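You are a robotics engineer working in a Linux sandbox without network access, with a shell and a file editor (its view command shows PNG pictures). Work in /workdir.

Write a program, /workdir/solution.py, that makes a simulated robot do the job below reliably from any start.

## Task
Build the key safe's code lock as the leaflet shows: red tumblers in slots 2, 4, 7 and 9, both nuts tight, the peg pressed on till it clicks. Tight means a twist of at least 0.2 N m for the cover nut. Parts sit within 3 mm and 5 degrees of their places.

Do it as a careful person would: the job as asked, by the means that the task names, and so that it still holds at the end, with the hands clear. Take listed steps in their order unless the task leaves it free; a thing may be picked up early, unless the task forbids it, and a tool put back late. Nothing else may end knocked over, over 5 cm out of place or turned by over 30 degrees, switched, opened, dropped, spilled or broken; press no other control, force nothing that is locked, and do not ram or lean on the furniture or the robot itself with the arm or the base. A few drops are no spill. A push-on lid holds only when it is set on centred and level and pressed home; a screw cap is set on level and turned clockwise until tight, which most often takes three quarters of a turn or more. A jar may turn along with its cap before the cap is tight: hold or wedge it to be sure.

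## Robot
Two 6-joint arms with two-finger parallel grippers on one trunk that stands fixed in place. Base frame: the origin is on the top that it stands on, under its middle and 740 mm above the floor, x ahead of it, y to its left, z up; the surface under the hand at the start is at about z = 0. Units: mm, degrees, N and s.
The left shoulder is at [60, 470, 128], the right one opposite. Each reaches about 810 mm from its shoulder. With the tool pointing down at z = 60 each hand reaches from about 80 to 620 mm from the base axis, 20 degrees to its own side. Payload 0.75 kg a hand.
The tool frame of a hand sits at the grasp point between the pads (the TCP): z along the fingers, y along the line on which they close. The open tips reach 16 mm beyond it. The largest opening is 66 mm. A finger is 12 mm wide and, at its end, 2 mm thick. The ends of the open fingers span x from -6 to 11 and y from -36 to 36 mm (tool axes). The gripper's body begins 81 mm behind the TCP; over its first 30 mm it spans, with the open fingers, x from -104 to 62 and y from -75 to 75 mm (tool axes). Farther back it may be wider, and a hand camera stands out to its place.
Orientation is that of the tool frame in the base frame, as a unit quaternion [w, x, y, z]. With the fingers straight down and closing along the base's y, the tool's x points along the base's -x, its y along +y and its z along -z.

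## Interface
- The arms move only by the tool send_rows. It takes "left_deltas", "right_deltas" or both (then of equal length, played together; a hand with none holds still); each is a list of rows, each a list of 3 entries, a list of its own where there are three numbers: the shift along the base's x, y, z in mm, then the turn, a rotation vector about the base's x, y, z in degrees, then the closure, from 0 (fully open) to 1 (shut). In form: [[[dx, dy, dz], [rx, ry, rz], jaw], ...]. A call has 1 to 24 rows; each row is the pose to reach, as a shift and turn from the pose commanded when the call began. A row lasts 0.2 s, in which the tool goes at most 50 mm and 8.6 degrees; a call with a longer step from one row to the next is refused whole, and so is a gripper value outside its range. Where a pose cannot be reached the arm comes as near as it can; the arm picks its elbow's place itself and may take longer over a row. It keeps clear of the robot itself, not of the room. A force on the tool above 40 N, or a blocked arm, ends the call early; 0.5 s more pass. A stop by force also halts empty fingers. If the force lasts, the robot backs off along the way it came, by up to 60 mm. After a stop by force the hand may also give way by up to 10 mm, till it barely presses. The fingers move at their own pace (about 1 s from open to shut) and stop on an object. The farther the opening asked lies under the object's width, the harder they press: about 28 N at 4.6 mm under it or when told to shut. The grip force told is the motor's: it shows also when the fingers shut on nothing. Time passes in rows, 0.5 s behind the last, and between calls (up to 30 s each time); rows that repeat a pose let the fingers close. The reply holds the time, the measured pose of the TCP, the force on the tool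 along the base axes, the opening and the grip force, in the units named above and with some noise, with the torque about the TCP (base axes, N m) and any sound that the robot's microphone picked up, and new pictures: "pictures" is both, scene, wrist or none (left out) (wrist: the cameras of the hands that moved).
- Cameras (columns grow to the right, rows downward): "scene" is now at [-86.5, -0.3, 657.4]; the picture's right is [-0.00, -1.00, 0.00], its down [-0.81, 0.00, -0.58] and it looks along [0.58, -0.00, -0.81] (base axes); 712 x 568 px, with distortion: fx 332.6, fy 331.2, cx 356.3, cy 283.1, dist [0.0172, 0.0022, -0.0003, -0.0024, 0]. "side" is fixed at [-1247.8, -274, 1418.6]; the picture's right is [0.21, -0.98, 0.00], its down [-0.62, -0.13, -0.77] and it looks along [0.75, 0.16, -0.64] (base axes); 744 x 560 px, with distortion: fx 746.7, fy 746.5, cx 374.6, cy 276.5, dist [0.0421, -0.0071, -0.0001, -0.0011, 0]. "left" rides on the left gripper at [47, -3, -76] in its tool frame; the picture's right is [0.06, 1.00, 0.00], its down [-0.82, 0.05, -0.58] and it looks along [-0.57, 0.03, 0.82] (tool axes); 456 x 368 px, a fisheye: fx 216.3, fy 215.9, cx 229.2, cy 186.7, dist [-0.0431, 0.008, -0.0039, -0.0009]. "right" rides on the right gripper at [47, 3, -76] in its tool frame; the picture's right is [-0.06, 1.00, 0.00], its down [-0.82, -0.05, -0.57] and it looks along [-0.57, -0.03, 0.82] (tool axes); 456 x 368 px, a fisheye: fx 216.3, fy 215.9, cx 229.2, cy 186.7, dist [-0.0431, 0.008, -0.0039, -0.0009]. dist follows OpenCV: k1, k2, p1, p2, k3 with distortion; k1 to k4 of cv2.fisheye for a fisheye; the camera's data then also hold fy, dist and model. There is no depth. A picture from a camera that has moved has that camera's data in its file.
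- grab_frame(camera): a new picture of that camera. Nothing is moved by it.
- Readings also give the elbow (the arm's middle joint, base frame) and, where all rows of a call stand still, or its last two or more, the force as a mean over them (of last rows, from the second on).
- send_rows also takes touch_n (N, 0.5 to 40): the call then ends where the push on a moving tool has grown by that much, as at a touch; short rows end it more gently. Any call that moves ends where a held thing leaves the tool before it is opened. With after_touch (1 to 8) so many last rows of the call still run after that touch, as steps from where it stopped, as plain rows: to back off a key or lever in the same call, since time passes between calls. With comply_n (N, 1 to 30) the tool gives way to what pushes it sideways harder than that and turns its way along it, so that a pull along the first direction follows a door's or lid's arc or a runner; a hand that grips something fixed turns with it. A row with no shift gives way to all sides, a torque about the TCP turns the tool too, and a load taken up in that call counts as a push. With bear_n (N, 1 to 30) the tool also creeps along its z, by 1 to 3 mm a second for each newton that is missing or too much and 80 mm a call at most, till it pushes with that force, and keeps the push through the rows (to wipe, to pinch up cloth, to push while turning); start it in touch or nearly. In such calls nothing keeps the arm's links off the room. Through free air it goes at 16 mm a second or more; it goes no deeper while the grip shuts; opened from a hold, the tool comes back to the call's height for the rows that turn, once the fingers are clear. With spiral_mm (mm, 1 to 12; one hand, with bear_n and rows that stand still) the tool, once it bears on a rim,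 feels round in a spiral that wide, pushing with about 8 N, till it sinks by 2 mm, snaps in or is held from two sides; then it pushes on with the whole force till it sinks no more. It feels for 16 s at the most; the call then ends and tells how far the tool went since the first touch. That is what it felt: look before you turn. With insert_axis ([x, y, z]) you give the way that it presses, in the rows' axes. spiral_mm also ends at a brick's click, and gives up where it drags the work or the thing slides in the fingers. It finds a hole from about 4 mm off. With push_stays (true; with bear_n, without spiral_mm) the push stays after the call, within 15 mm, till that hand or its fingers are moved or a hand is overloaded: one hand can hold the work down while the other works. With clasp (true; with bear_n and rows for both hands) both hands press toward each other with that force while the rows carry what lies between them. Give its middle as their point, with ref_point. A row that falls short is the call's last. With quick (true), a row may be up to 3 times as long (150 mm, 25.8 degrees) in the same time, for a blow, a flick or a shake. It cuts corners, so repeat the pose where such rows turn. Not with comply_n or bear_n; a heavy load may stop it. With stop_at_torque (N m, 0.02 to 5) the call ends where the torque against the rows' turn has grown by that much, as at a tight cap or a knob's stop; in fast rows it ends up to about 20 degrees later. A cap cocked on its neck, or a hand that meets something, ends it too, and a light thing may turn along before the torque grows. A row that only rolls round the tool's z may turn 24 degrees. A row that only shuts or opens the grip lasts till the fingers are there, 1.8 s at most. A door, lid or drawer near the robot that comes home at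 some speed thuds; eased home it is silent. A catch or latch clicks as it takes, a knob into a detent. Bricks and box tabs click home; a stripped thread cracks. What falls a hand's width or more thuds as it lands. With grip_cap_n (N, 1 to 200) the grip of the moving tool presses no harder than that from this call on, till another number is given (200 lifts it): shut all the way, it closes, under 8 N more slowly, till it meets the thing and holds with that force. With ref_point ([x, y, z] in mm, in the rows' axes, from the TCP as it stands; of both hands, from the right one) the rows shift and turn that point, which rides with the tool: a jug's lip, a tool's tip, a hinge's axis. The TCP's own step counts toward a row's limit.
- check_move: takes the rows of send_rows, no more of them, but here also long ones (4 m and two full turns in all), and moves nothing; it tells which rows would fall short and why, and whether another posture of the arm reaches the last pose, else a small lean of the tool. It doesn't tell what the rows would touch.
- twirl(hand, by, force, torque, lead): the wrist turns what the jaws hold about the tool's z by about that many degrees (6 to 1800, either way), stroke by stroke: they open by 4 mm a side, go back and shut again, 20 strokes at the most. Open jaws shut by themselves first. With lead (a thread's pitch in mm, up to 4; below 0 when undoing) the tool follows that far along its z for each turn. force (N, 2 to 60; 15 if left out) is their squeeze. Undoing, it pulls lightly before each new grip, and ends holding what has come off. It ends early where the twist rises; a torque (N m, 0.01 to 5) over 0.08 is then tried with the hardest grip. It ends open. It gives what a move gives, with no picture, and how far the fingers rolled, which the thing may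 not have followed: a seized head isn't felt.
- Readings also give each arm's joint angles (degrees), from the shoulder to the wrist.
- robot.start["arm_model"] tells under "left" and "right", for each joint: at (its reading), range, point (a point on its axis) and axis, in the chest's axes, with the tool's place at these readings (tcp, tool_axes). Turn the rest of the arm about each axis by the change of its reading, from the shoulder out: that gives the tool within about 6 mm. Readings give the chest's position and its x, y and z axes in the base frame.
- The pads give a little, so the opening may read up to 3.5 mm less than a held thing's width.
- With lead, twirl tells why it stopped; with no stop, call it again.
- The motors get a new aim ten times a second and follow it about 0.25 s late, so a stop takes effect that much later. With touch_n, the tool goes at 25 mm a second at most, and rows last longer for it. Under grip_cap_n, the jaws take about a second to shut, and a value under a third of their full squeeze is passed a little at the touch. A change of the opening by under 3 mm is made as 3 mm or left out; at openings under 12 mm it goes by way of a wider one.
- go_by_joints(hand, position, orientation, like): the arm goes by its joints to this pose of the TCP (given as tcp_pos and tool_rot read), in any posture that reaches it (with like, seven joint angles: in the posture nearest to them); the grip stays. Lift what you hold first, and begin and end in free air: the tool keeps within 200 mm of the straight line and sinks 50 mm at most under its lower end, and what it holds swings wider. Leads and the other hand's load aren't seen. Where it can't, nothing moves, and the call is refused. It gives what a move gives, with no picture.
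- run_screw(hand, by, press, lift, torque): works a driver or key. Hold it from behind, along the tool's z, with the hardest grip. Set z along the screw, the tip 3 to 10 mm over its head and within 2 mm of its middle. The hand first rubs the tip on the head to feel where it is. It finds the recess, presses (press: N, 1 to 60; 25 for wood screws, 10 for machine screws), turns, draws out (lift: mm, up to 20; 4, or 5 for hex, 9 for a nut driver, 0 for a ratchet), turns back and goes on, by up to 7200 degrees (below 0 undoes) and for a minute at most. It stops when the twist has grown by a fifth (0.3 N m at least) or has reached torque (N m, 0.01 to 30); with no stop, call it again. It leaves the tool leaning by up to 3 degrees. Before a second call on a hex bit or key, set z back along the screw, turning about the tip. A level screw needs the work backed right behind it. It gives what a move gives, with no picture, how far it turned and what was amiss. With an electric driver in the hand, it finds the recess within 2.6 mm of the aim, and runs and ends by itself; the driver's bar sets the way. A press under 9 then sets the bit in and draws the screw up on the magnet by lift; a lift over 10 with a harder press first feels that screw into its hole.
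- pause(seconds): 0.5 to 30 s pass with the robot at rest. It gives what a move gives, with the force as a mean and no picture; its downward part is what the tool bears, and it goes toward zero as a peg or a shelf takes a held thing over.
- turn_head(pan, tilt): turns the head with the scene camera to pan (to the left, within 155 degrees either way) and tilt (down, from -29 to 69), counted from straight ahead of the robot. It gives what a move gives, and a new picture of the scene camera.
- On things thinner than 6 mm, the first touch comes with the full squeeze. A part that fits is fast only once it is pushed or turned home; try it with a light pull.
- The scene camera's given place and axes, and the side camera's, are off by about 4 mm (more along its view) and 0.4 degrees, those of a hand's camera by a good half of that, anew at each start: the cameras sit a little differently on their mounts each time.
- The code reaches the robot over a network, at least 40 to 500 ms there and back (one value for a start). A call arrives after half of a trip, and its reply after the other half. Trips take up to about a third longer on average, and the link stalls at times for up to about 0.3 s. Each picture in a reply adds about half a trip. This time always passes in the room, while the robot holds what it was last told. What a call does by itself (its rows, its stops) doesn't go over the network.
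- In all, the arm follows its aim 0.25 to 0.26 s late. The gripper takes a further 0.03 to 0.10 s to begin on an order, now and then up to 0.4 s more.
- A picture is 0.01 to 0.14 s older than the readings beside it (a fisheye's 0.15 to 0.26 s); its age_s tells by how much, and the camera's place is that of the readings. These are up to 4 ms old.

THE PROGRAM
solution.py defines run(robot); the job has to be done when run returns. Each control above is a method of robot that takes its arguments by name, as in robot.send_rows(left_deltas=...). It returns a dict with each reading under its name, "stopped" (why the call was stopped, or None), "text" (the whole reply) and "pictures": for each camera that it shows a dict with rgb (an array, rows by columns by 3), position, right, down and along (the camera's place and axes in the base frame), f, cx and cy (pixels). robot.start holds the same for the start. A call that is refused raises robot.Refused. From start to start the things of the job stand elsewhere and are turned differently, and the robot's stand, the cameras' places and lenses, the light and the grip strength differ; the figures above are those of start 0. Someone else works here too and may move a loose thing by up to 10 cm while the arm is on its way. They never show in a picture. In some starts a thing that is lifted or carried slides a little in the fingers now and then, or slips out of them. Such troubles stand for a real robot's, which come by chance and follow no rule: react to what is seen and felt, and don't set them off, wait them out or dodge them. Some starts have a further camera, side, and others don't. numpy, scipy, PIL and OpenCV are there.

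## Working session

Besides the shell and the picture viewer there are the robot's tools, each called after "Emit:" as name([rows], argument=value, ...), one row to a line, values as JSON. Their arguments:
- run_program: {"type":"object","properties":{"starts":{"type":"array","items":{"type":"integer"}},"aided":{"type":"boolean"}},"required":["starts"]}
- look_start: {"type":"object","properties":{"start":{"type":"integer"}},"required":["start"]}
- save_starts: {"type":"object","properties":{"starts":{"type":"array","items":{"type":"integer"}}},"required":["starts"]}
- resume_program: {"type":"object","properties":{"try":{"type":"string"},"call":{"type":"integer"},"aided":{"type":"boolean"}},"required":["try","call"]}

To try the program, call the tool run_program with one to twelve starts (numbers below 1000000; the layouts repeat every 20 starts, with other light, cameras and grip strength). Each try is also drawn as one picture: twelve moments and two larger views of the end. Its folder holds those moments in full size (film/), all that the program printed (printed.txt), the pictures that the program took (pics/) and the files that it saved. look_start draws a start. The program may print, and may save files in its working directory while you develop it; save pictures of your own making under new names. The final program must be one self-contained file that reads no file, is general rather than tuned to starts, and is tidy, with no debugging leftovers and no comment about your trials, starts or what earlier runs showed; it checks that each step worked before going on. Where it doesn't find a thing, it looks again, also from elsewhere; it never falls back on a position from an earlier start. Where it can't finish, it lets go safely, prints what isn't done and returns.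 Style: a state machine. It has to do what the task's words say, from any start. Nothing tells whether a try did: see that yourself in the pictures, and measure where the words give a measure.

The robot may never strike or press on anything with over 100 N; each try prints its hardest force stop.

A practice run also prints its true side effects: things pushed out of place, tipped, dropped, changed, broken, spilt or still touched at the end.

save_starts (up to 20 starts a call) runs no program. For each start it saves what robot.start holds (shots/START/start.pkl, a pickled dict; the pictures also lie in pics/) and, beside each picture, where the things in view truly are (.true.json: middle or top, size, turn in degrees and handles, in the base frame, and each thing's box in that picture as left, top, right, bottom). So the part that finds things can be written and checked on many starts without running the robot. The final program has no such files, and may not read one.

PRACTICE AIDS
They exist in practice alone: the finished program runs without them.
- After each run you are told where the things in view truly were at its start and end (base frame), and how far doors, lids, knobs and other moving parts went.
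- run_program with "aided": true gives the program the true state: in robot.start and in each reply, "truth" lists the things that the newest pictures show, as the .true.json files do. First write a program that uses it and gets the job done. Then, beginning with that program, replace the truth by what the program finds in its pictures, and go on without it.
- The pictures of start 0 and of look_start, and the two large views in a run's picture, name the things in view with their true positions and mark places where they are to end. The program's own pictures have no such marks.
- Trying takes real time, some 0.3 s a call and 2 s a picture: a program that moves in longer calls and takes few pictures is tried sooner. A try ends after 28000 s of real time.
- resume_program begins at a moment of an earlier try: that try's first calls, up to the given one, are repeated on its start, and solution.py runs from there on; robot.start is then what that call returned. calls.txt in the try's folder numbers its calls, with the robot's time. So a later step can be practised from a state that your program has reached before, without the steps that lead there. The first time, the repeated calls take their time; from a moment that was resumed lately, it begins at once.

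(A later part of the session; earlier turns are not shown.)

View /workdir/tmp/a.png

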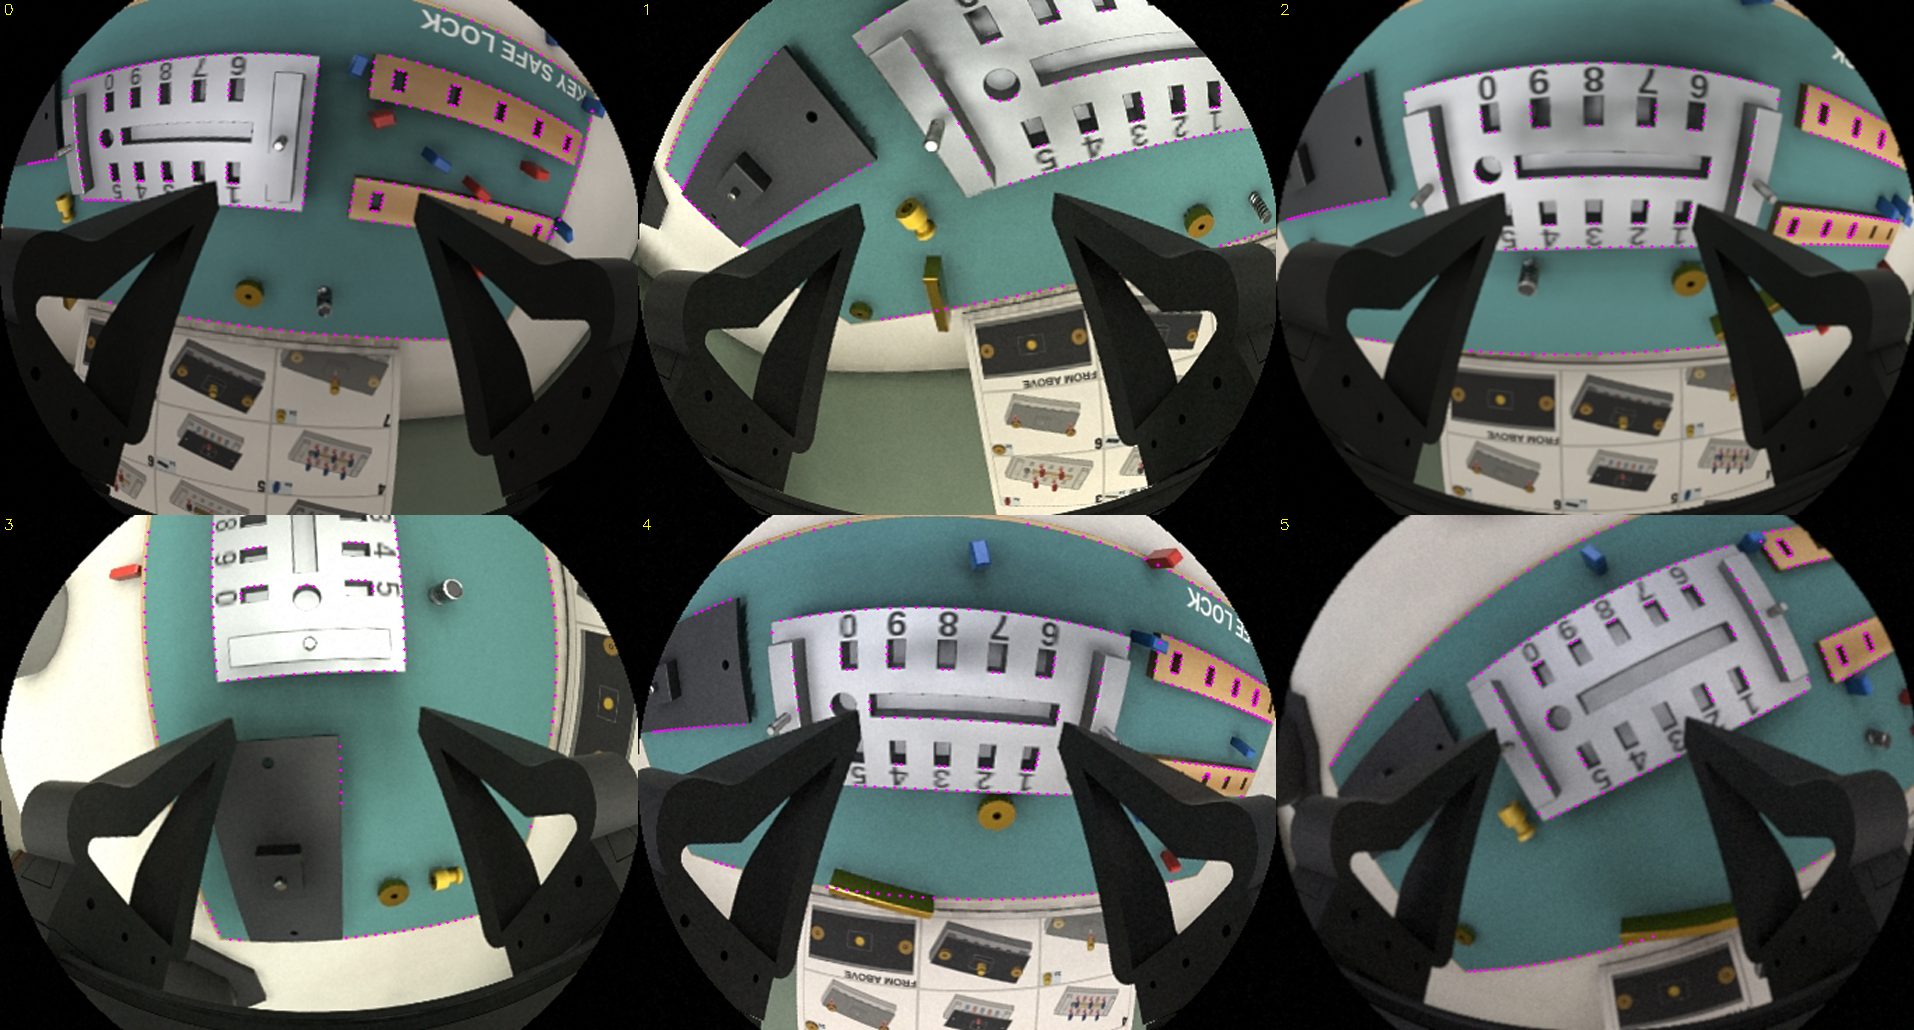

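```bash
cd /workdir && ls . dev runs tmp && cat dev/kin0.py && cat dev/cam0.py
```

```text
.:
dev
mont.py
pics
runs
shots
solution.py
start0
tmp

dev:
ba.py
cam0.py
exp_ident.py
kin0.py

runs:
002_start0
003_start0
003_start1
003_start2
003_start3
004_start0
005_start0
005_start1
005_start2
005_start4
006_start0
007_start0
008_start2
009_start2
010_start2

tmp:
a.png
an.py
b.png
c.png
cams.pkl
m0.png
m1.png
truth.txt
import numpy as np, pickle, os, sys, time
from scipy.spatial.transform import Rotation as Rot
def q2R(q): return Rot.from_quat([q[1],q[2],q[3],q[0]]).as_matrix()
DOWN=np.diag([-1.,1,-1])
def rot(ax,deg):
    c,s=np.cos(np.radians(deg)),np.sin(np.radians(deg))
    return np.array({'x':[[1,0,0],[0,c,-s],[0,s,c]],'y':[[c,0,s],[0,1,0],[-s,0,c]],'z':[[c,-s,0],[s,c,0],[0,0,1]]}[ax],float)
R0=np.array([[0,0,1],[0,1,0],[-1,0,0.]])
SH={'left':np.array([60,470,128.]),'right':np.array([60,-470,128.])}
UP=np.array([59.55,0,300]);FORE=300.;HAND=199.75
def fk(h,q):
    A=rot('z',q[0]);B=A@rot('y',q[1]);C=B@rot('y',q[2])
    w=SH[h]+B@UP+C[:,0]*FORE
    E=C@rot('x',q[3])@rot('y',q[4])@rot('x',q[5])
    return w+E[:,0]*HAND,E@R0
def ik(h,p,R):
    w=np.array(p)-R[:,2]*HAND-SH[h]
    az=np.degrees(np.arctan2(w[1],w[0]));r=np.hypot(w[0],w[1]);d=np.linalg.norm(w);L=np.linalg.norm(UP)
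    a=np.arctan2(w[2],r)+np.arccos((L*L+d*d-FORE**2)/(2*L*d))
    q1=np.degrees(np.arctan2(UP[2],UP[0])-a)
    q2=-np.degrees(np.arctan2(w[2]-L*np.sin(a),r-L*np.cos(a)))-q1
    M=(rot('z',az)@rot('y',q1+q2)).T@R@R0.T
    return np.array([az,q1,q2,*np.degrees([np.arctan2(M[1,0],-M[2,0]),np.arccos(M[0,0]),np.arctan2(M[0,1],M[0,2])])])
def joints(h,o):
    j=np.array(o[h+'_joint angles']);s=-1 if h=='left' else 1
    return j[[0,1,3,4,5,6]]*[s,1,1,s,1,s]-[0,0,90,0,0,0]
LOG=[]
class Arm:
    def __init__(s,robot,h):
        s.r=robot;s.h=h;s.p=np.array(robot.start[h+'_tcp_pos']);s.R=q2R(robot.start[h+'_tool_rot']);s.j=0
    def go(s,p,R=None,j=None,step=35,hold=1,tag='',**kw):
        R=s.R if R is None else R
        j=s.j if j is None else j
        q=ik(s.h,p,R)
        if not(np.isfinite(q).all() and q[2]>-76 and q[1]<68 and 10<q[4]<122 and abs(q[5])<170 and abs(q[3])<170):
            print('skip',p,q);return None
        d=np.array(p,float)-s.p; rv=Rot.from_matrix(R@s.R.T).as_rotvec(degrees=True)
        n=int(max(1,np.ceil(np.linalg.norm(d)/step),np.ceil(np.linalg.norm(rv)/8)))
        rows=[[(d*min(1,(i+1)/n)).tolist(),(rv*min(1,(i+1)/n)).tolist(),j] for i in range(min(24,n+hold))]
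        t=time.time()
        o=s.r.send_rows(**{s.h+'_deltas':rows},**kw)
        s.p=np.array(p,float);s.R=R;s.j=j
        LOG.append(dict(h=s.h,p=s.p,R=s.R,o=o,tag=tag,dt=time.time()-t,n=len(rows)))
        extra(o)
        return o
def extra(o):
    x=[l for l in o['text'].split('\n') if not l.startswith(('clock','left_','right_','chest','head pan','left joints allow','right joints allow','stops so far','hardest press'))]
    if x: print('   >>',' | '.join(x))
def play(A,qs,tag,**kw):
    rows=[]
    for q in qs:
        p,R=fk(A.h,q)
        rows.append([(p-A.p).tolist(),Rot.from_matrix(R@A.R.T).as_rotvec(degrees=True).tolist(),A.j])
    o=A.r.send_rows(**{A.h+'_deltas':rows},**kw);A.p,A.R=p,R
    LOG.append(dict(h=A.h,p=p,R=R,o=o,tag=tag));extra(o)
    return o
import numpy as np, cv2
class Cam:
    def __init__(s,pic):
        s.rgb=pic['rgb'];s.p=np.array(pic['position'],float)
        R=np.array([pic['right'],pic['down'],pic['along']],float).T
        u,_,v=np.linalg.svd(R);s.R=u@v
        s.f=np.array([pic['f'],pic.get('fy',pic['f'])]);s.c=np.array([pic['cx'],pic['cy']]);s.k=np.array(pic['dist']);s.fish=pic['model']=='fisheye'
    def lens(s,X):
        if s.fish:
            r=np.hypot(X[...,0],X[...,1])+1e-9;t=np.arctan2(r,X[...,2]);t2=np.minimum(t,1.3)**2;k=s.k
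            d=t*(1+t2*(k[0]+t2*(k[1]+t2*(k[2]+t2*k[3]))))
            return X[...,:2]*(d/r)[...,None]*s.f+s.c
        x=X[...,0]/X[...,2];y=X[...,1]/X[...,2];r=x*x+y*y;k1,k2,p1,p2,k3=s.k
        g=1+r*(k1+r*(k2+r*k3))
        return np.stack([x*g+2*p1*x*y+p2*(r+2*x*x),y*g+p1*(r+2*y*y)+2*p2*x*y],-1)*s.f+s.c
    def proj(s,P): return s.lens((np.asarray(P,float)-s.p)@s.R)
    def rays(s,uv):
        uv=np.asarray(uv,float).reshape(-1,1,2);K=np.array([[s.f[0],0,s.c[0]],[0,s.f[1],s.c[1]],[0,0,1]])
        n=(cv2.fisheye.undistortPoints(uv,K,s.k) if s.fish else cv2.undistortPoints(uv,K,s.k))[:,0]
        d=np.c_[n,np.ones(len(n))];return d/np.linalg.norm(d,axis=1)[:,None]@s.R.T
    def hit(s,uv,z):
        d=s.rays(uv);return s.p+d*((z-s.p[2])/d[:,2])[:,None]
    def top(s,x0,x1,y0,y1,z,res):
        X,Y=np.meshgrid(np.arange(x1,x0,-res),np.arange(y1,y0,-res),indexing='ij')
        uv=s.proj(np.stack([X,Y,X*0+z],-1)).astype('float32')
        return cv2.remap(s.rgb,uv[...,0],uv[...,1],cv2.INTER_CUBIC)
def grid(im,x0,x1,y0,y1,res,st):
    im=np.ascontiguousarray(im[...,::-1])
    for x in range(int(np.ceil(x0/st))*st,int(x1)+1,st):
        r=int(round((x1-x)/res));cv2.line(im,(0,r),(12,r),(0,255,255));cv2.putText(im,str(x),(14,r+4),0,.4,(0,0,255))
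        for y in range(int(np.ceil(y0/st))*st,int(y1)+1,st):
            c=int(round((y1-y)/res));cv2.circle(im,(c,r),1,(255,0,255),-1);cv2.putText(im,str(y),(c-10,12),0,.4,(0,0,255))
    return im
```

```bash
cd /workdir && cat dev/ba.py && cat dev/exp_ident.py && cat mont.py
```

```text
import sys; sys.path.insert(0,'/workdir/dev')
from kin0 import *; from cam0 import *
from scipy.ndimage import map_coordinates
PAR=dict(mx0=-111,mx1=201,my0=-346,my1=346,bz=34,bx=52.5,by=98,sx=28,sp=25,sa=7.5,sb=4.5,cy=11,ca=6.5,cb=50.5,py=-55,pr=7.5,
  rx0=-45,rx1=45,ry=230,ra=16.5,rb=98,rz=22,rp=40,qa=7.5,qb=4.5,lz=48,ly=84,la=40,lb=8,kx=-35,ky=-235,kz=24,ka=45,kb=98,hy=84,hr=4,bias=0,bias2=0)
def model(p):
    # rows: point, outward (bright -> dark) normal, wall normal (or 0), rule, channel
    out=[]
    def rect(cx,cy,a,b,z,na,nb,sign,rule,ch=0):
        for ax,sg in((0,1),(0,-1),(1,1),(1,-1)):
            n=np.zeros(3);n[ax]=sg;m=nb if ax==0 else na
            for t in (np.arange(m)+1)/(m+1)*2-1:
                P=[cx+a*sg,cy+b*t,z] if ax==0 else [cx+a*t,cy+b*sg,z]
                out.append([*P,*(n*sign),rule,ch])
    def circ(cx,cy,r,z,m,sign,rule,ch=0):
        for t in np.arange(m)*2*np.pi/m:
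            n=np.array([np.cos(t),np.sin(t),0]);out.append([cx+r*n[0],cy+r*n[1],z,*(n*sign),rule,ch])
    rect((p['mx0']+p['mx1'])/2,(p['my0']+p['my1'])/2,(p['mx1']-p['mx0'])/2,(p['my1']-p['my0'])/2,12,30,60,-1,0)
    rect(0,0,p['bx'],p['by'],p['bz'],16,30,1,0)
    for i in range(-2,3):
        for s in(-1,1): rect(s*p['sx'],i*p['sp'],p['sa'],p['sb'],p['bz'],3,2,-1,1)
        for k in('rx0','rx1'): rect(p[k],p['ry']+i*p['rp'],p['qa'],p['qb'],p['rz'],3,2,-1,2)
    rect(0,p['cy'],p['ca'],p['cb'],p['bz'],2,14,-1,1)
    circ(0,p['py'],p['pr'],p['bz'],12,-1,1)
    for k in('rx0','rx1'): rect(p[k],p['ry'],p['ra'],p['rb'],p['rz'],4,20,1,0)
    for s in(-1,1): rect(0,s*p['ly'],p['la'],p['lb'],p['lz'],10,2,1,1)
    rect(p['kx'],p['ky'],p['ka'],p['kb'],p['kz'],12,24,1,-1,1)
    a=np.array(out);return a[:,:3],a[:,3:6],a[:,6],a[:,7].astype(int)
def boxes(p):
    B=[[0,0,p['bx'],p['by'],p['bz']],[0,p['ly'],p['la'],p['lb'],p['lz']],[0,-p['ly'],p['la'],p['lb'],p['lz']],[p['rx0'],p['ry'],p['ra'],p['rb'],p['rz']],[p['rx1'],p['ry'],p['ra'],p['rb'],p['rz']],[p['kx'],p['ky'],45,98,p['kz']]]
    return [(np.array([b[0]-b[2],b[1]-b[3],0]),np.array([b[0]+b[2],b[1]+b[3],b[4]])) for b in B]
def prep(c):
    im=cv2.GaussianBlur(c.rgb.astype('float32'),(0,0),.7)
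    c.ch=[im[...,0]/np.percentile(im[...,0],90),(im[...,0]-im[...,1])/np.percentile(im[...,0],90)*2]
    dark=(cv2.GaussianBlur(im.max(2),(0,0),1.5)<0.36*np.percentile(im.max(2),80)).astype('uint8')
    dark=cv2.morphologyEx(dark,cv2.MORPH_OPEN,np.ones((5,5)))
    n,lab,st,_=cv2.connectedComponentsWithStats(dark);big=(st[:,4]>3000);big[0]=False
    c.bad=cv2.dilate(big[lab].astype('uint8'),np.ones((9,9)))>0 if c.fish else np.zeros(dark.shape,bool)
def visible(c,M,B):
    P,N,rule,ch=M;d=c.p-P;r=np.linalg.norm(d,axis=1);facing=(d*N).sum(1)/r
    uv=c.proj(P);h,w=c.bad.shape
    ok=(uv>4).all(1)&(uv<[w-5,h-5]).all(1)&((-d@c.R[:,2])/r>0.45)
    ok[ok]&=~c.bad[uv[ok,1].astype(int),uv[ok,0].astype(int)]
    ok&=np.where(rule==1,facing*10*c.f[0]/r>2.5,np.where(rule==-1,facing<0,True))
    ok&=~((rule>0)&(r>c.f[0]*1.5))
    for lo,hi in B:
        m=np.array([2,2,0]);t0=(lo-m-P)/d;t1=(hi+m-P)/d
        a=np.minimum(t0,t1).max(1);b=np.maximum(t0,t1).min(1)
        ok&=~((b>np.maximum(a,0))&(P[:,2]<hi[2]-.5))
    T=np.cross(N,[0,0,1]);t=c.proj(P+T*.1)-uv;n=np.c_[t[:,1],-t[:,0]];n/=np.linalg.norm(n,axis=1)[:,None]+1e-12
    sc=((c.proj(P+N*.1)-uv)*n).sum(1)*10;n*=np.sign(sc)[:,None]
    ok&=np.abs(sc)>.3
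    return np.where(ok)[0],uv[ok],n[ok]
def samp(im,uv): return cv2.remap(im,uv[...,0].astype('float32'),uv[...,1].astype('float32'),cv2.INTER_LINEAR,borderMode=cv2.BORDER_REPLICATE)
def match(c,M,B,rng):
    i,uv,n=visible(c,M,B);s=np.arange(-rng-1,rng+1.01,.5)
    pts=uv[:,None]+n[:,None]*s[None,:,None]
    pr=np.where(M[3][i,None]==0,samp(c.ch[0],pts),samp(c.ch[1],pts))
    g=(pr[:,:-4]-pr[:,4:])/2;s=s[2:-2]
    k=g.argmax(1);ok=(k>0)&(k<len(s)-1);k=k.clip(1,len(s)-2);r=np.arange(len(k))
    a,b,cc=g[r,k-1],g[r,k],g[r,k+1];ok&=b>.03
    off=s[k]+.25*(a-cc)/np.minimum(a-2*b+cc,-1e-6)
    return i[ok],(uv+n*off[:,None])[ok],n[ok]
def move(c,x): c.p=c.p+x[:3];c.R=Rot.from_rotvec(x[3:],degrees=True).as_matrix()@c.R
def resid(c,P,m,bias): return ((c.proj(P[m[0]])-m[1])*m[2]).sum(1)+bias
def jac(c,P,m):
    r=resid(c,P,m,0);J=[];p,R=c.p,c.R
    for k in range(6): move(c,np.eye(6)[k]*.01);J.append((resid(c,P,m,0)-r)*100);c.p,c.R=p,R
    return np.array(J).T
def coarse(c,M,B):
    i,uv,n=visible(c,M,B);sel=M[2][i]<=0;i,n=i[sel],n[sel];best=[];R=c.R
    im=cv2.GaussianBlur(c.rgb.astype('float32'),(0,0),1)
    t=np.clip((im[...,0]-im[...,1])/(im[...,0]+im[...,1]+10)*10+1,-1,1);t[c.bad]=0;t=cv2.GaussianBlur(t,(0,0),3)
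    for a in np.arange(-8,8.1,1.3):
      for b in np.arange(-8,8.1,1.3):
        for g in np.arange(-6,6.1,2):
            c.R=R@Rot.from_rotvec([a,b,g],degrees=True).as_matrix();u=c.proj(M[0][i])
            best.append(((samp(t,(u-4*n)[None])-samp(t,(u+4*n)[None])).mean(),c.R))
    c.R=max(best,key=lambda b:b[0])[1]
def track(c,M,B,sched=(12,8,5,3,2,2)):
    for rng in sched:
        m=match(c,M,B,rng)
        for it in range(3):
            r=resid(c,M[0],m,0);J=jac(c,M[0],m);w=1/(1+(r/(rng/4))**2)
            move(c,-np.linalg.solve(J.T@(J*w[:,None])+np.eye(6)*.05*rng,J.T@(w*r)))
    c.m=m;r=resid(c,M[0],m,0);c.q=((np.abs(r)<1).sum(),len(visible(c,M,B)[0]),np.median(np.abs(r)))
if __name__=='__main__':
    cams=[];M=model(PAR);B=boxes(PAR)
    for s,x0 in((0,260),(1,260),(2,260),(4,210)):
        for e in pickle.load(open(f'runs/005_start{s}/log.pkl','rb')):
            for h in('left','right'):
                if h in e['o']['pictures']:
                    c=Cam(e['o']['pictures'][h]);c.p0,c.R0=c.p.copy(),c.R.copy();c.p=c.p-[x0,0,0];c.x0=x0;c.s=s;c.h=h;c.tag=e['tag'];c.o={k:v for k,v in e['o'].items() if k!='pictures'}
                    prep(c);coarse(c,M,B);track(c,M,B);cams.append(c)
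    keys=[k for k in PAR if k not in('sp',)]
    for it in range(5):
        good=[c for c in cams if c.q[0]>.45*c.q[1] and c.q[0]>60];H=np.eye(len(keys))*.1;g=np.zeros(len(keys))
        Ms=[model({**PAR,k:PAR[k]+.01})[0] for k in keys]
        for c in good:
            ch=M[3][c.m[0]];r=resid(c,M[0],c.m,np.where(ch==0,PAR['bias'],PAR['bias2']));J=jac(c,M[0],c.m);r0=resid(c,M[0],c.m,0)
            K=np.array([(resid(c,P,c.m,0)-r0)*100 for P in Ms]).T;K[:,-2]=ch==0;K[:,-1]=ch==1
            w=np.sqrt(1/(1+(r/.5)**2));J*=w[:,None];K*=w[:,None];r=r*w
            K=K-J@np.linalg.lstsq(J,K,rcond=None)[0];H+=K.T@K;g+=K.T@r
        for k,d in zip(keys,np.linalg.solve(H,-g)): PAR[k]+=d
        M=model(PAR);B=boxes(PAR)
        for c in cams: track(c,M,B,(6,3,2,2))
        print(len(good),len(cams),np.median([c.q[2] for c in cams]))
    print({k:round(float(v),2) for k,v in PAR.items()})
    pickle.dump([{k:getattr(c,k) for k in('p','R','p0','R0','x0','s','h','tag','o','q')} for c in cams],open('tmp/cams.pkl','wb'))
    sys.path.insert(0,'.');from mont import mont
    ims=[]
    for c in cams[13:160:25]:
        im=cv2.resize(c.rgb[...,::-1],None,fx=1.4,fy=1.4,interpolation=cv2.INTER_CUBIC)
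        for u in visible(c,M,B)[1]: cv2.circle(im,tuple((((u+.5)*1.4-.5)*16).astype(int)),16,(255,0,255),-1,16,4)
        ims.append(im)
    mont(ims,'tmp/a.png',3)
def run(robot):
    t0=time.time();print(t0)
    rng=np.random.default_rng(1)
    L=Arm(robot,'left');R=Arm(robot,'right')
    LOG.append(dict(o=robot.start,tag='start'))
    L.go([250,420,250],DOWN);R.go([250,-420,250],DOWN,pictures='scene',tag='scene')
    for A,s in((L,1),(R,-1)):
        A.go([250,0,150],DOWN,pictures='wrist',tag='pic')
        q0=ik(A.h,[250,0,120],DOWN)
        A.go(*fk(A.h,q0))
        if s==1:
            amp=np.array([.8,.8,1.2,2,2,2])
            for u in list(np.linspace(0,1,6))+list(np.linspace(1,-1,17))[1:]+list(np.linspace(-1,1,17))[1:]:
                A.go(*fk(A.h,q0+amp*u),hold=0,tag='ramp')
            for k in range(20):
                A.go(*fk(A.h,q0+amp*rng.uniform(-1,1,6)),hold=0,tag='rand',**({'pictures':'wrist'} if k<10 else {}))
        for k in range(16):
            yaw=[0,30,60,90,60,20,-20,-60,-90,-110,-80,-50,-20,0,20,0][k]*s
            p=np.array([250,0,135])+rng.uniform(-1,1,3)*[60,90,35]+[0,40*s,0]
            A.go(p,rot('z',yaw)@rot('y',rng.uniform(-20,30))@rot('x',rng.uniform(-10,10))@DOWN,pictures='wrist',tag='pic')
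        for p in ([250,220*s,120],[150,200*s,120],[380,300*s,120],[400,100*s,120]):
            A.go(p,DOWN,pictures='wrist',tag='pic')
        A.go([250,420*s,250],DOWN)
    pickle.dump(LOG,open('log.pkl','wb'))
    print(time.time()-t0)
import sys,cv2,numpy as np
def mont(files,out,cols=3,scale=1.0,crop=None,labels=None):
    ims=[]
    for i,f in enumerate(files):
        im=cv2.imread(f) if isinstance(f,str) else f
        if crop: im=im[crop[1]:crop[3],crop[0]:crop[2]]
        im=cv2.resize(im,None,fx=scale,fy=scale,interpolation=cv2.INTER_CUBIC if scale>=1 else cv2.INTER_AREA)
        lab=labels[i] if labels else (f.split('/')[-1][:-4] if isinstance(f,str) else str(i))
        cv2.putText(im,str(lab),(3,14),0,0.5,(0,255,255),1)
        ims.append(im)
    h=max(i.shape[0] for i in ims);w=max(i.shape[1] for i in ims)
    ims=[np.pad(i,((0,h-i.shape[0]),(0,w-i.shape[1]),(0,0))) for i in ims]
    cols=min(cols,len(ims))
    while len(ims)%cols: ims.append(np.zeros_like(ims[0]))
    cv2.imwrite(out,np.vstack([np.hstack(ims[i:i+cols]) for i in range(0,len(ims),cols)]))
if __name__=='__main__':
    mont(sys.argv[4:],sys.argv[1],int(sys.argv[2]),float(sys.argv[3]))
```

View /workdir/start0/pics/000_scene.png

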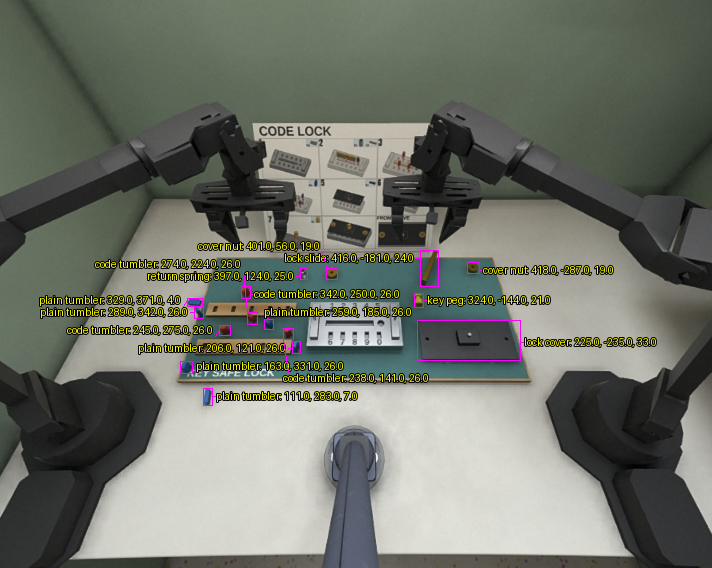

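```bash
cd /workdir && ls runs/002_start0/pics/*.png && python mont.py tmp/a.png 4 1 $(ls runs/002_start0/pics/*_left.png runs/002_start0/pics/*_right.png | head -16) && cat tmp/truth.txt | head -60
```

```text
runs/002_start0/pics/000_left.png
runs/002_start0/pics/000_right.png
runs/002_start0/pics/000_scene.png
runs/002_start0/pics/000_side.png
runs/002_start0/pics/002_scene.png
runs/002_start0/pics/003_left.png
runs/002_start0/pics/004_left.png
runs/002_start0/pics/006_left.png
runs/002_start0/pics/007_left.png
runs/002_start0/pics/008_left.png
runs/002_start0/pics/010_left.png
runs/002_start0/pics/011_left.png
runs/002_start0/pics/012_left.png
runs/002_start0/pics/014_left.png
runs/002_start0/pics/015_left.png
runs/002_start0/pics/017_left.png
runs/002_start0/pics/018_left.png
runs/002_start0/pics/020_left.png
runs/002_start0/pics/021_left.png
runs/002_start0/pics/022_left.png
runs/002_start0/pics/024_left.png
runs/002_start0/pics/025_right.png
runs/002_start0/pics/027_right.png
runs/002_start0/pics/028_right.png
runs/002_start0/pics/030_right.png
runs/002_start0/pics/031_right.png
== start 0 [-86.5, -0.3, 657.4] 332.6 [0.5825, -0.0023, -0.8128]
    lock slide      [416.0, -181.0, 24.0] [100.0, 12.0, 24.0] -24.0 0 [12.0, 36.0] {}
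    return spring   [397.0, 124.0, 25.0] [14.0, 14.0, 26.0] 28.0 0 [12.0, 38.0] {}
    plain tumbler   [329.0, 371.0, 4.0] [8.0, 14.0, 28.0] 177.0 90 [0.0, 8.0] {}
    code tumbler    [342.0, 250.0, 26.0] [8.0, 14.0, 28.0] 65.0 0 [12.0, 40.0] {}
    plain tumbler   [163.0, 331.0, 26.0] [8.0, 14.0, 28.0] -99.0 0 [12.0, 40.0] {}
    code tumbler    [245.0, 275.0, 26.0] [8.0, 14.0, 28.0] -170.0 0 [12.0, 40.0] {}
    plain tumbler   [259.0, 185.0, 26.0] [8.0, 14.0, 28.0] -20.0 0 [12.0, 40.0] {}
    plain tumbler   [206.0, 121.0, 26.0] [8.0, 14.0, 28.0] -105.0 0 [12.0, 40.0] {}
    code tumbler    [274.0, 224.0, 26.0] [8.0, 14.0, 28.0] 156.0 0 [12.0, 40.0] {}
    plain tumbler   [111.0, 283.0, 7.0] [8.0, 14.0, 28.0] 96.0 90 [0.0, 14.0] {}
    code tumbler    [238.0, 141.0, 26.0] [8.0, 14.0, 28.0] -153.0 0 [12.0, 40.0] {}
    plain tumbler   [289.0, 342.0, 26.0] [8.0, 14.0, 28.0] 131.0 0 [12.0, 40.0] {}
    lock cover      [225.0, -235.0, 33.0] [196.0, 90.0, 26.0] -90.0 0 [20.0, 46.0] {}
    cover nut       [401.0, 56.0, 19.0] [26.0, 26.0, 13.0] -105.0 0 [12.0, 25.0] {}
    cover nut       [418.0, -287.0, 19.0] [26.0, 26.0, 13.0] 5.0 0 [12.0, 25.0] {}
    key peg         [324.0, -144.0, 21.0] [18.0, 18.0, 26.0] -3.0 94 [11.0, 31.0] {}
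== start 1 [-85.9, 11.9, 659.3] 291.2 [0.5963, 0.0963, -0.797]
    lock slide      [382.0, 150.0, 24.0] [100.0, 12.0, 24.0] 126.0 0 [12.0, 36.0] {}
    return spring   [340.0, -45.0, 25.0] [14.0, 14.0, 26.0] 21.0 0 [12.0, 38.0] {}
    plain tumbler   [288.0, 382.0, 4.0] [8.0, 14.0, 28.0] -82.0 90 [0.0, 8.0] {}
    code tumbler    [423.0, 257.0, 26.0] [8.0, 14.0, 28.0] 51.0 0 [12.0, 40.0] {}
    plain tumbler   [199.0, 375.0, 4.0] [8.0, 14.0, 28.0] -9.0 90 [0.0, 8.0] {}
    code tumbler    [111.0, 170.0, 14.0] [8.0, 14.0, 28.0] -52.0 0 [0.0, 28.0] {}
    plain tumbler   [270.0, 272.0, 26.0] [8.0, 14.0, 28.0] 91.0 0 [12.0, 40.0] {}
    plain tumbler   [153.0, 255.0, 26.0] [8.0, 14.0, 28.0] -63.0 0 [12.0, 40.0] {}
    code tumbler    [348.0, 341.0, 26.0] [8.0, 14.0, 28.0] -142.0 0 [12.0, 40.0] {}
    plain tumbler   [146.0, 85.0, 26.0] [8.0, 14.0, 28.0] -72.0 0 [12.0, 40.0] {}
    code tumbler    [124.0, 1.0, 7.0] [8.0, 14.0, 28.0] 80.0 90 [0.0, 14.0] {}
    plain tumbler   [264.0, 303.0, 26.0] [8.0, 14.0, 28.0] -88.0 0 [12.0, 40.0] {}
    lock cover      [225.0, -235.0, 33.0] [196.0, 90.0, 26.0] -90.0 0 [20.0, 46.0] {}
    cover nut       [351.0, 72.0, 19.0] [26.0, 26.0, 13.0] 105.0 0 [12.0, 25.0] {}
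    cover nut       [314.0, -276.0, 19.0] [26.0, 26.0, 13.0] -16.0 0 [12.0, 25.0] {}
    key peg         [362.0, -267.0, 21.0] [18.0, 18.0, 26.0] 1.0 94 [11.0, 31.0] {}
== start 2 [-94.1, 3.8, 649.3] 292.9 [0.4838, 0.0278, -0.8748]
    lock slide      [441.0, -54.0, 24.0] [100.0, 12.0, 24.0] 72.0 0 [12.0, 36.0] {}
    return spring   [373.0, 162.0, 25.0] [14.0, 14.0, 26.0] -113.0 0 [12.0, 38.0] {}
    plain tumbler   [259.0, 267.0, 26.0] [8.0, 14.0, 28.0] -180.0 0 [12.0, 40.0] {}
    code tumbler    [397.0, 239.0, 26.0] [8.0, 14.0, 28.0] -178.0 0 [12.0, 40.0] {}
    plain tumbler   [191.0, 344.0, 26.0] [8.0, 14.0, 28.0] 134.0 0 [12.0, 40.0] {}
    code tumbler    [142.0, 125.0, 26.0] [8.0, 14.0, 28.0] 51.0 0 [12.0, 40.0] {}
    plain tumbler   [324.0, 152.0, 26.0] [8.0, 14.0, 28.0] -85.0 0 [12.0, 40.0] {}
    plain tumbler   [173.0, 13.0, 26.0] [8.0, 14.0, 28.0] -75.0 0 [12.0, 40.0] {}
    code tumbler    [360.0, 227.0, 26.0] [8.0, 14.0, 28.0] 21.0 0 [12.0, 40.0] {}
    plain tumbler   [202.0, 119.0, 26.0] [8.0, 14.0, 28.0] -4.0 0 [12.0, 40.0] {}
    code tumbler    [162.0, 272.0, 26.0] [8.0, 14.0, 28.0] -51.0 0 [12.0, 40.0] {}
    plain tumbler   [348.0, 273.0, 26.0] [8.0, 14.0, 28.0] 68.0 0 [12.0, 40.0] {}
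    lock cover      [225.0, -235.0, 33.0] [196.0, 90.0, 26.0] -90.0 0 [20.0, 46.0] {}
    cover nut       [336.0, 39.0, 19.0] [26.0, 26.0, 13.0] 106.0 0 [12.0, 25.0] {}
    cover nut       [390.0, -272.0, 19.0] [26.0, 26.0, 13.0] -97.0 0 [12.0, 25.0] {}
    key peg         [303.0, -125.0, 21.0] [18.0, 18.0, 26.0] 2.0 94 [11.0, 31.0] {}
== start 3 [-93.3, 1.6, 650.0] 280.9 [0.4929, 0.0115, -0.87]
    lock slide      [427.0, -22.0, 24.0] [100.0, 12.0, 24.0] 51.0 0 [12.0, 36.0] {}
    return spring   [393.0, -197.0, 25.0] [14.0, 14.0, 26.0] -128.0 0 [12.0, 38.0] {}
    plain tumbler   [341.0, 297.0, 26.0] [8.0, 14.0, 28.0] 152.0 0 [12.0, 40.0] {}
    code tumbler    [403.0, 380.0, 4.0] [8.0, 14.0, 28.0] 7.0 90 [0.0, 8.0] {}
    plain tumbler   [145.0, -62.0, 26.0] [8.0, 14.0, 28.0] -93.0 0 [12.0, 40.0] {}
    code tumbler    [169.0, 179.0, 26.0] [8.0, 14.0, 28.0] 41.0 0 [12.0, 40.0] {}
    plain tumbler   [323.0, 358.0, 14.0] [8.0, 14.0, 28.0] 13.0 0 [0.0, 28.0] {}
    plain tumbler   [122.0, 218.0, 4.0] [8.0, 14.0, 28.0] -103.0 90 [0.0, 8.0] {}
```

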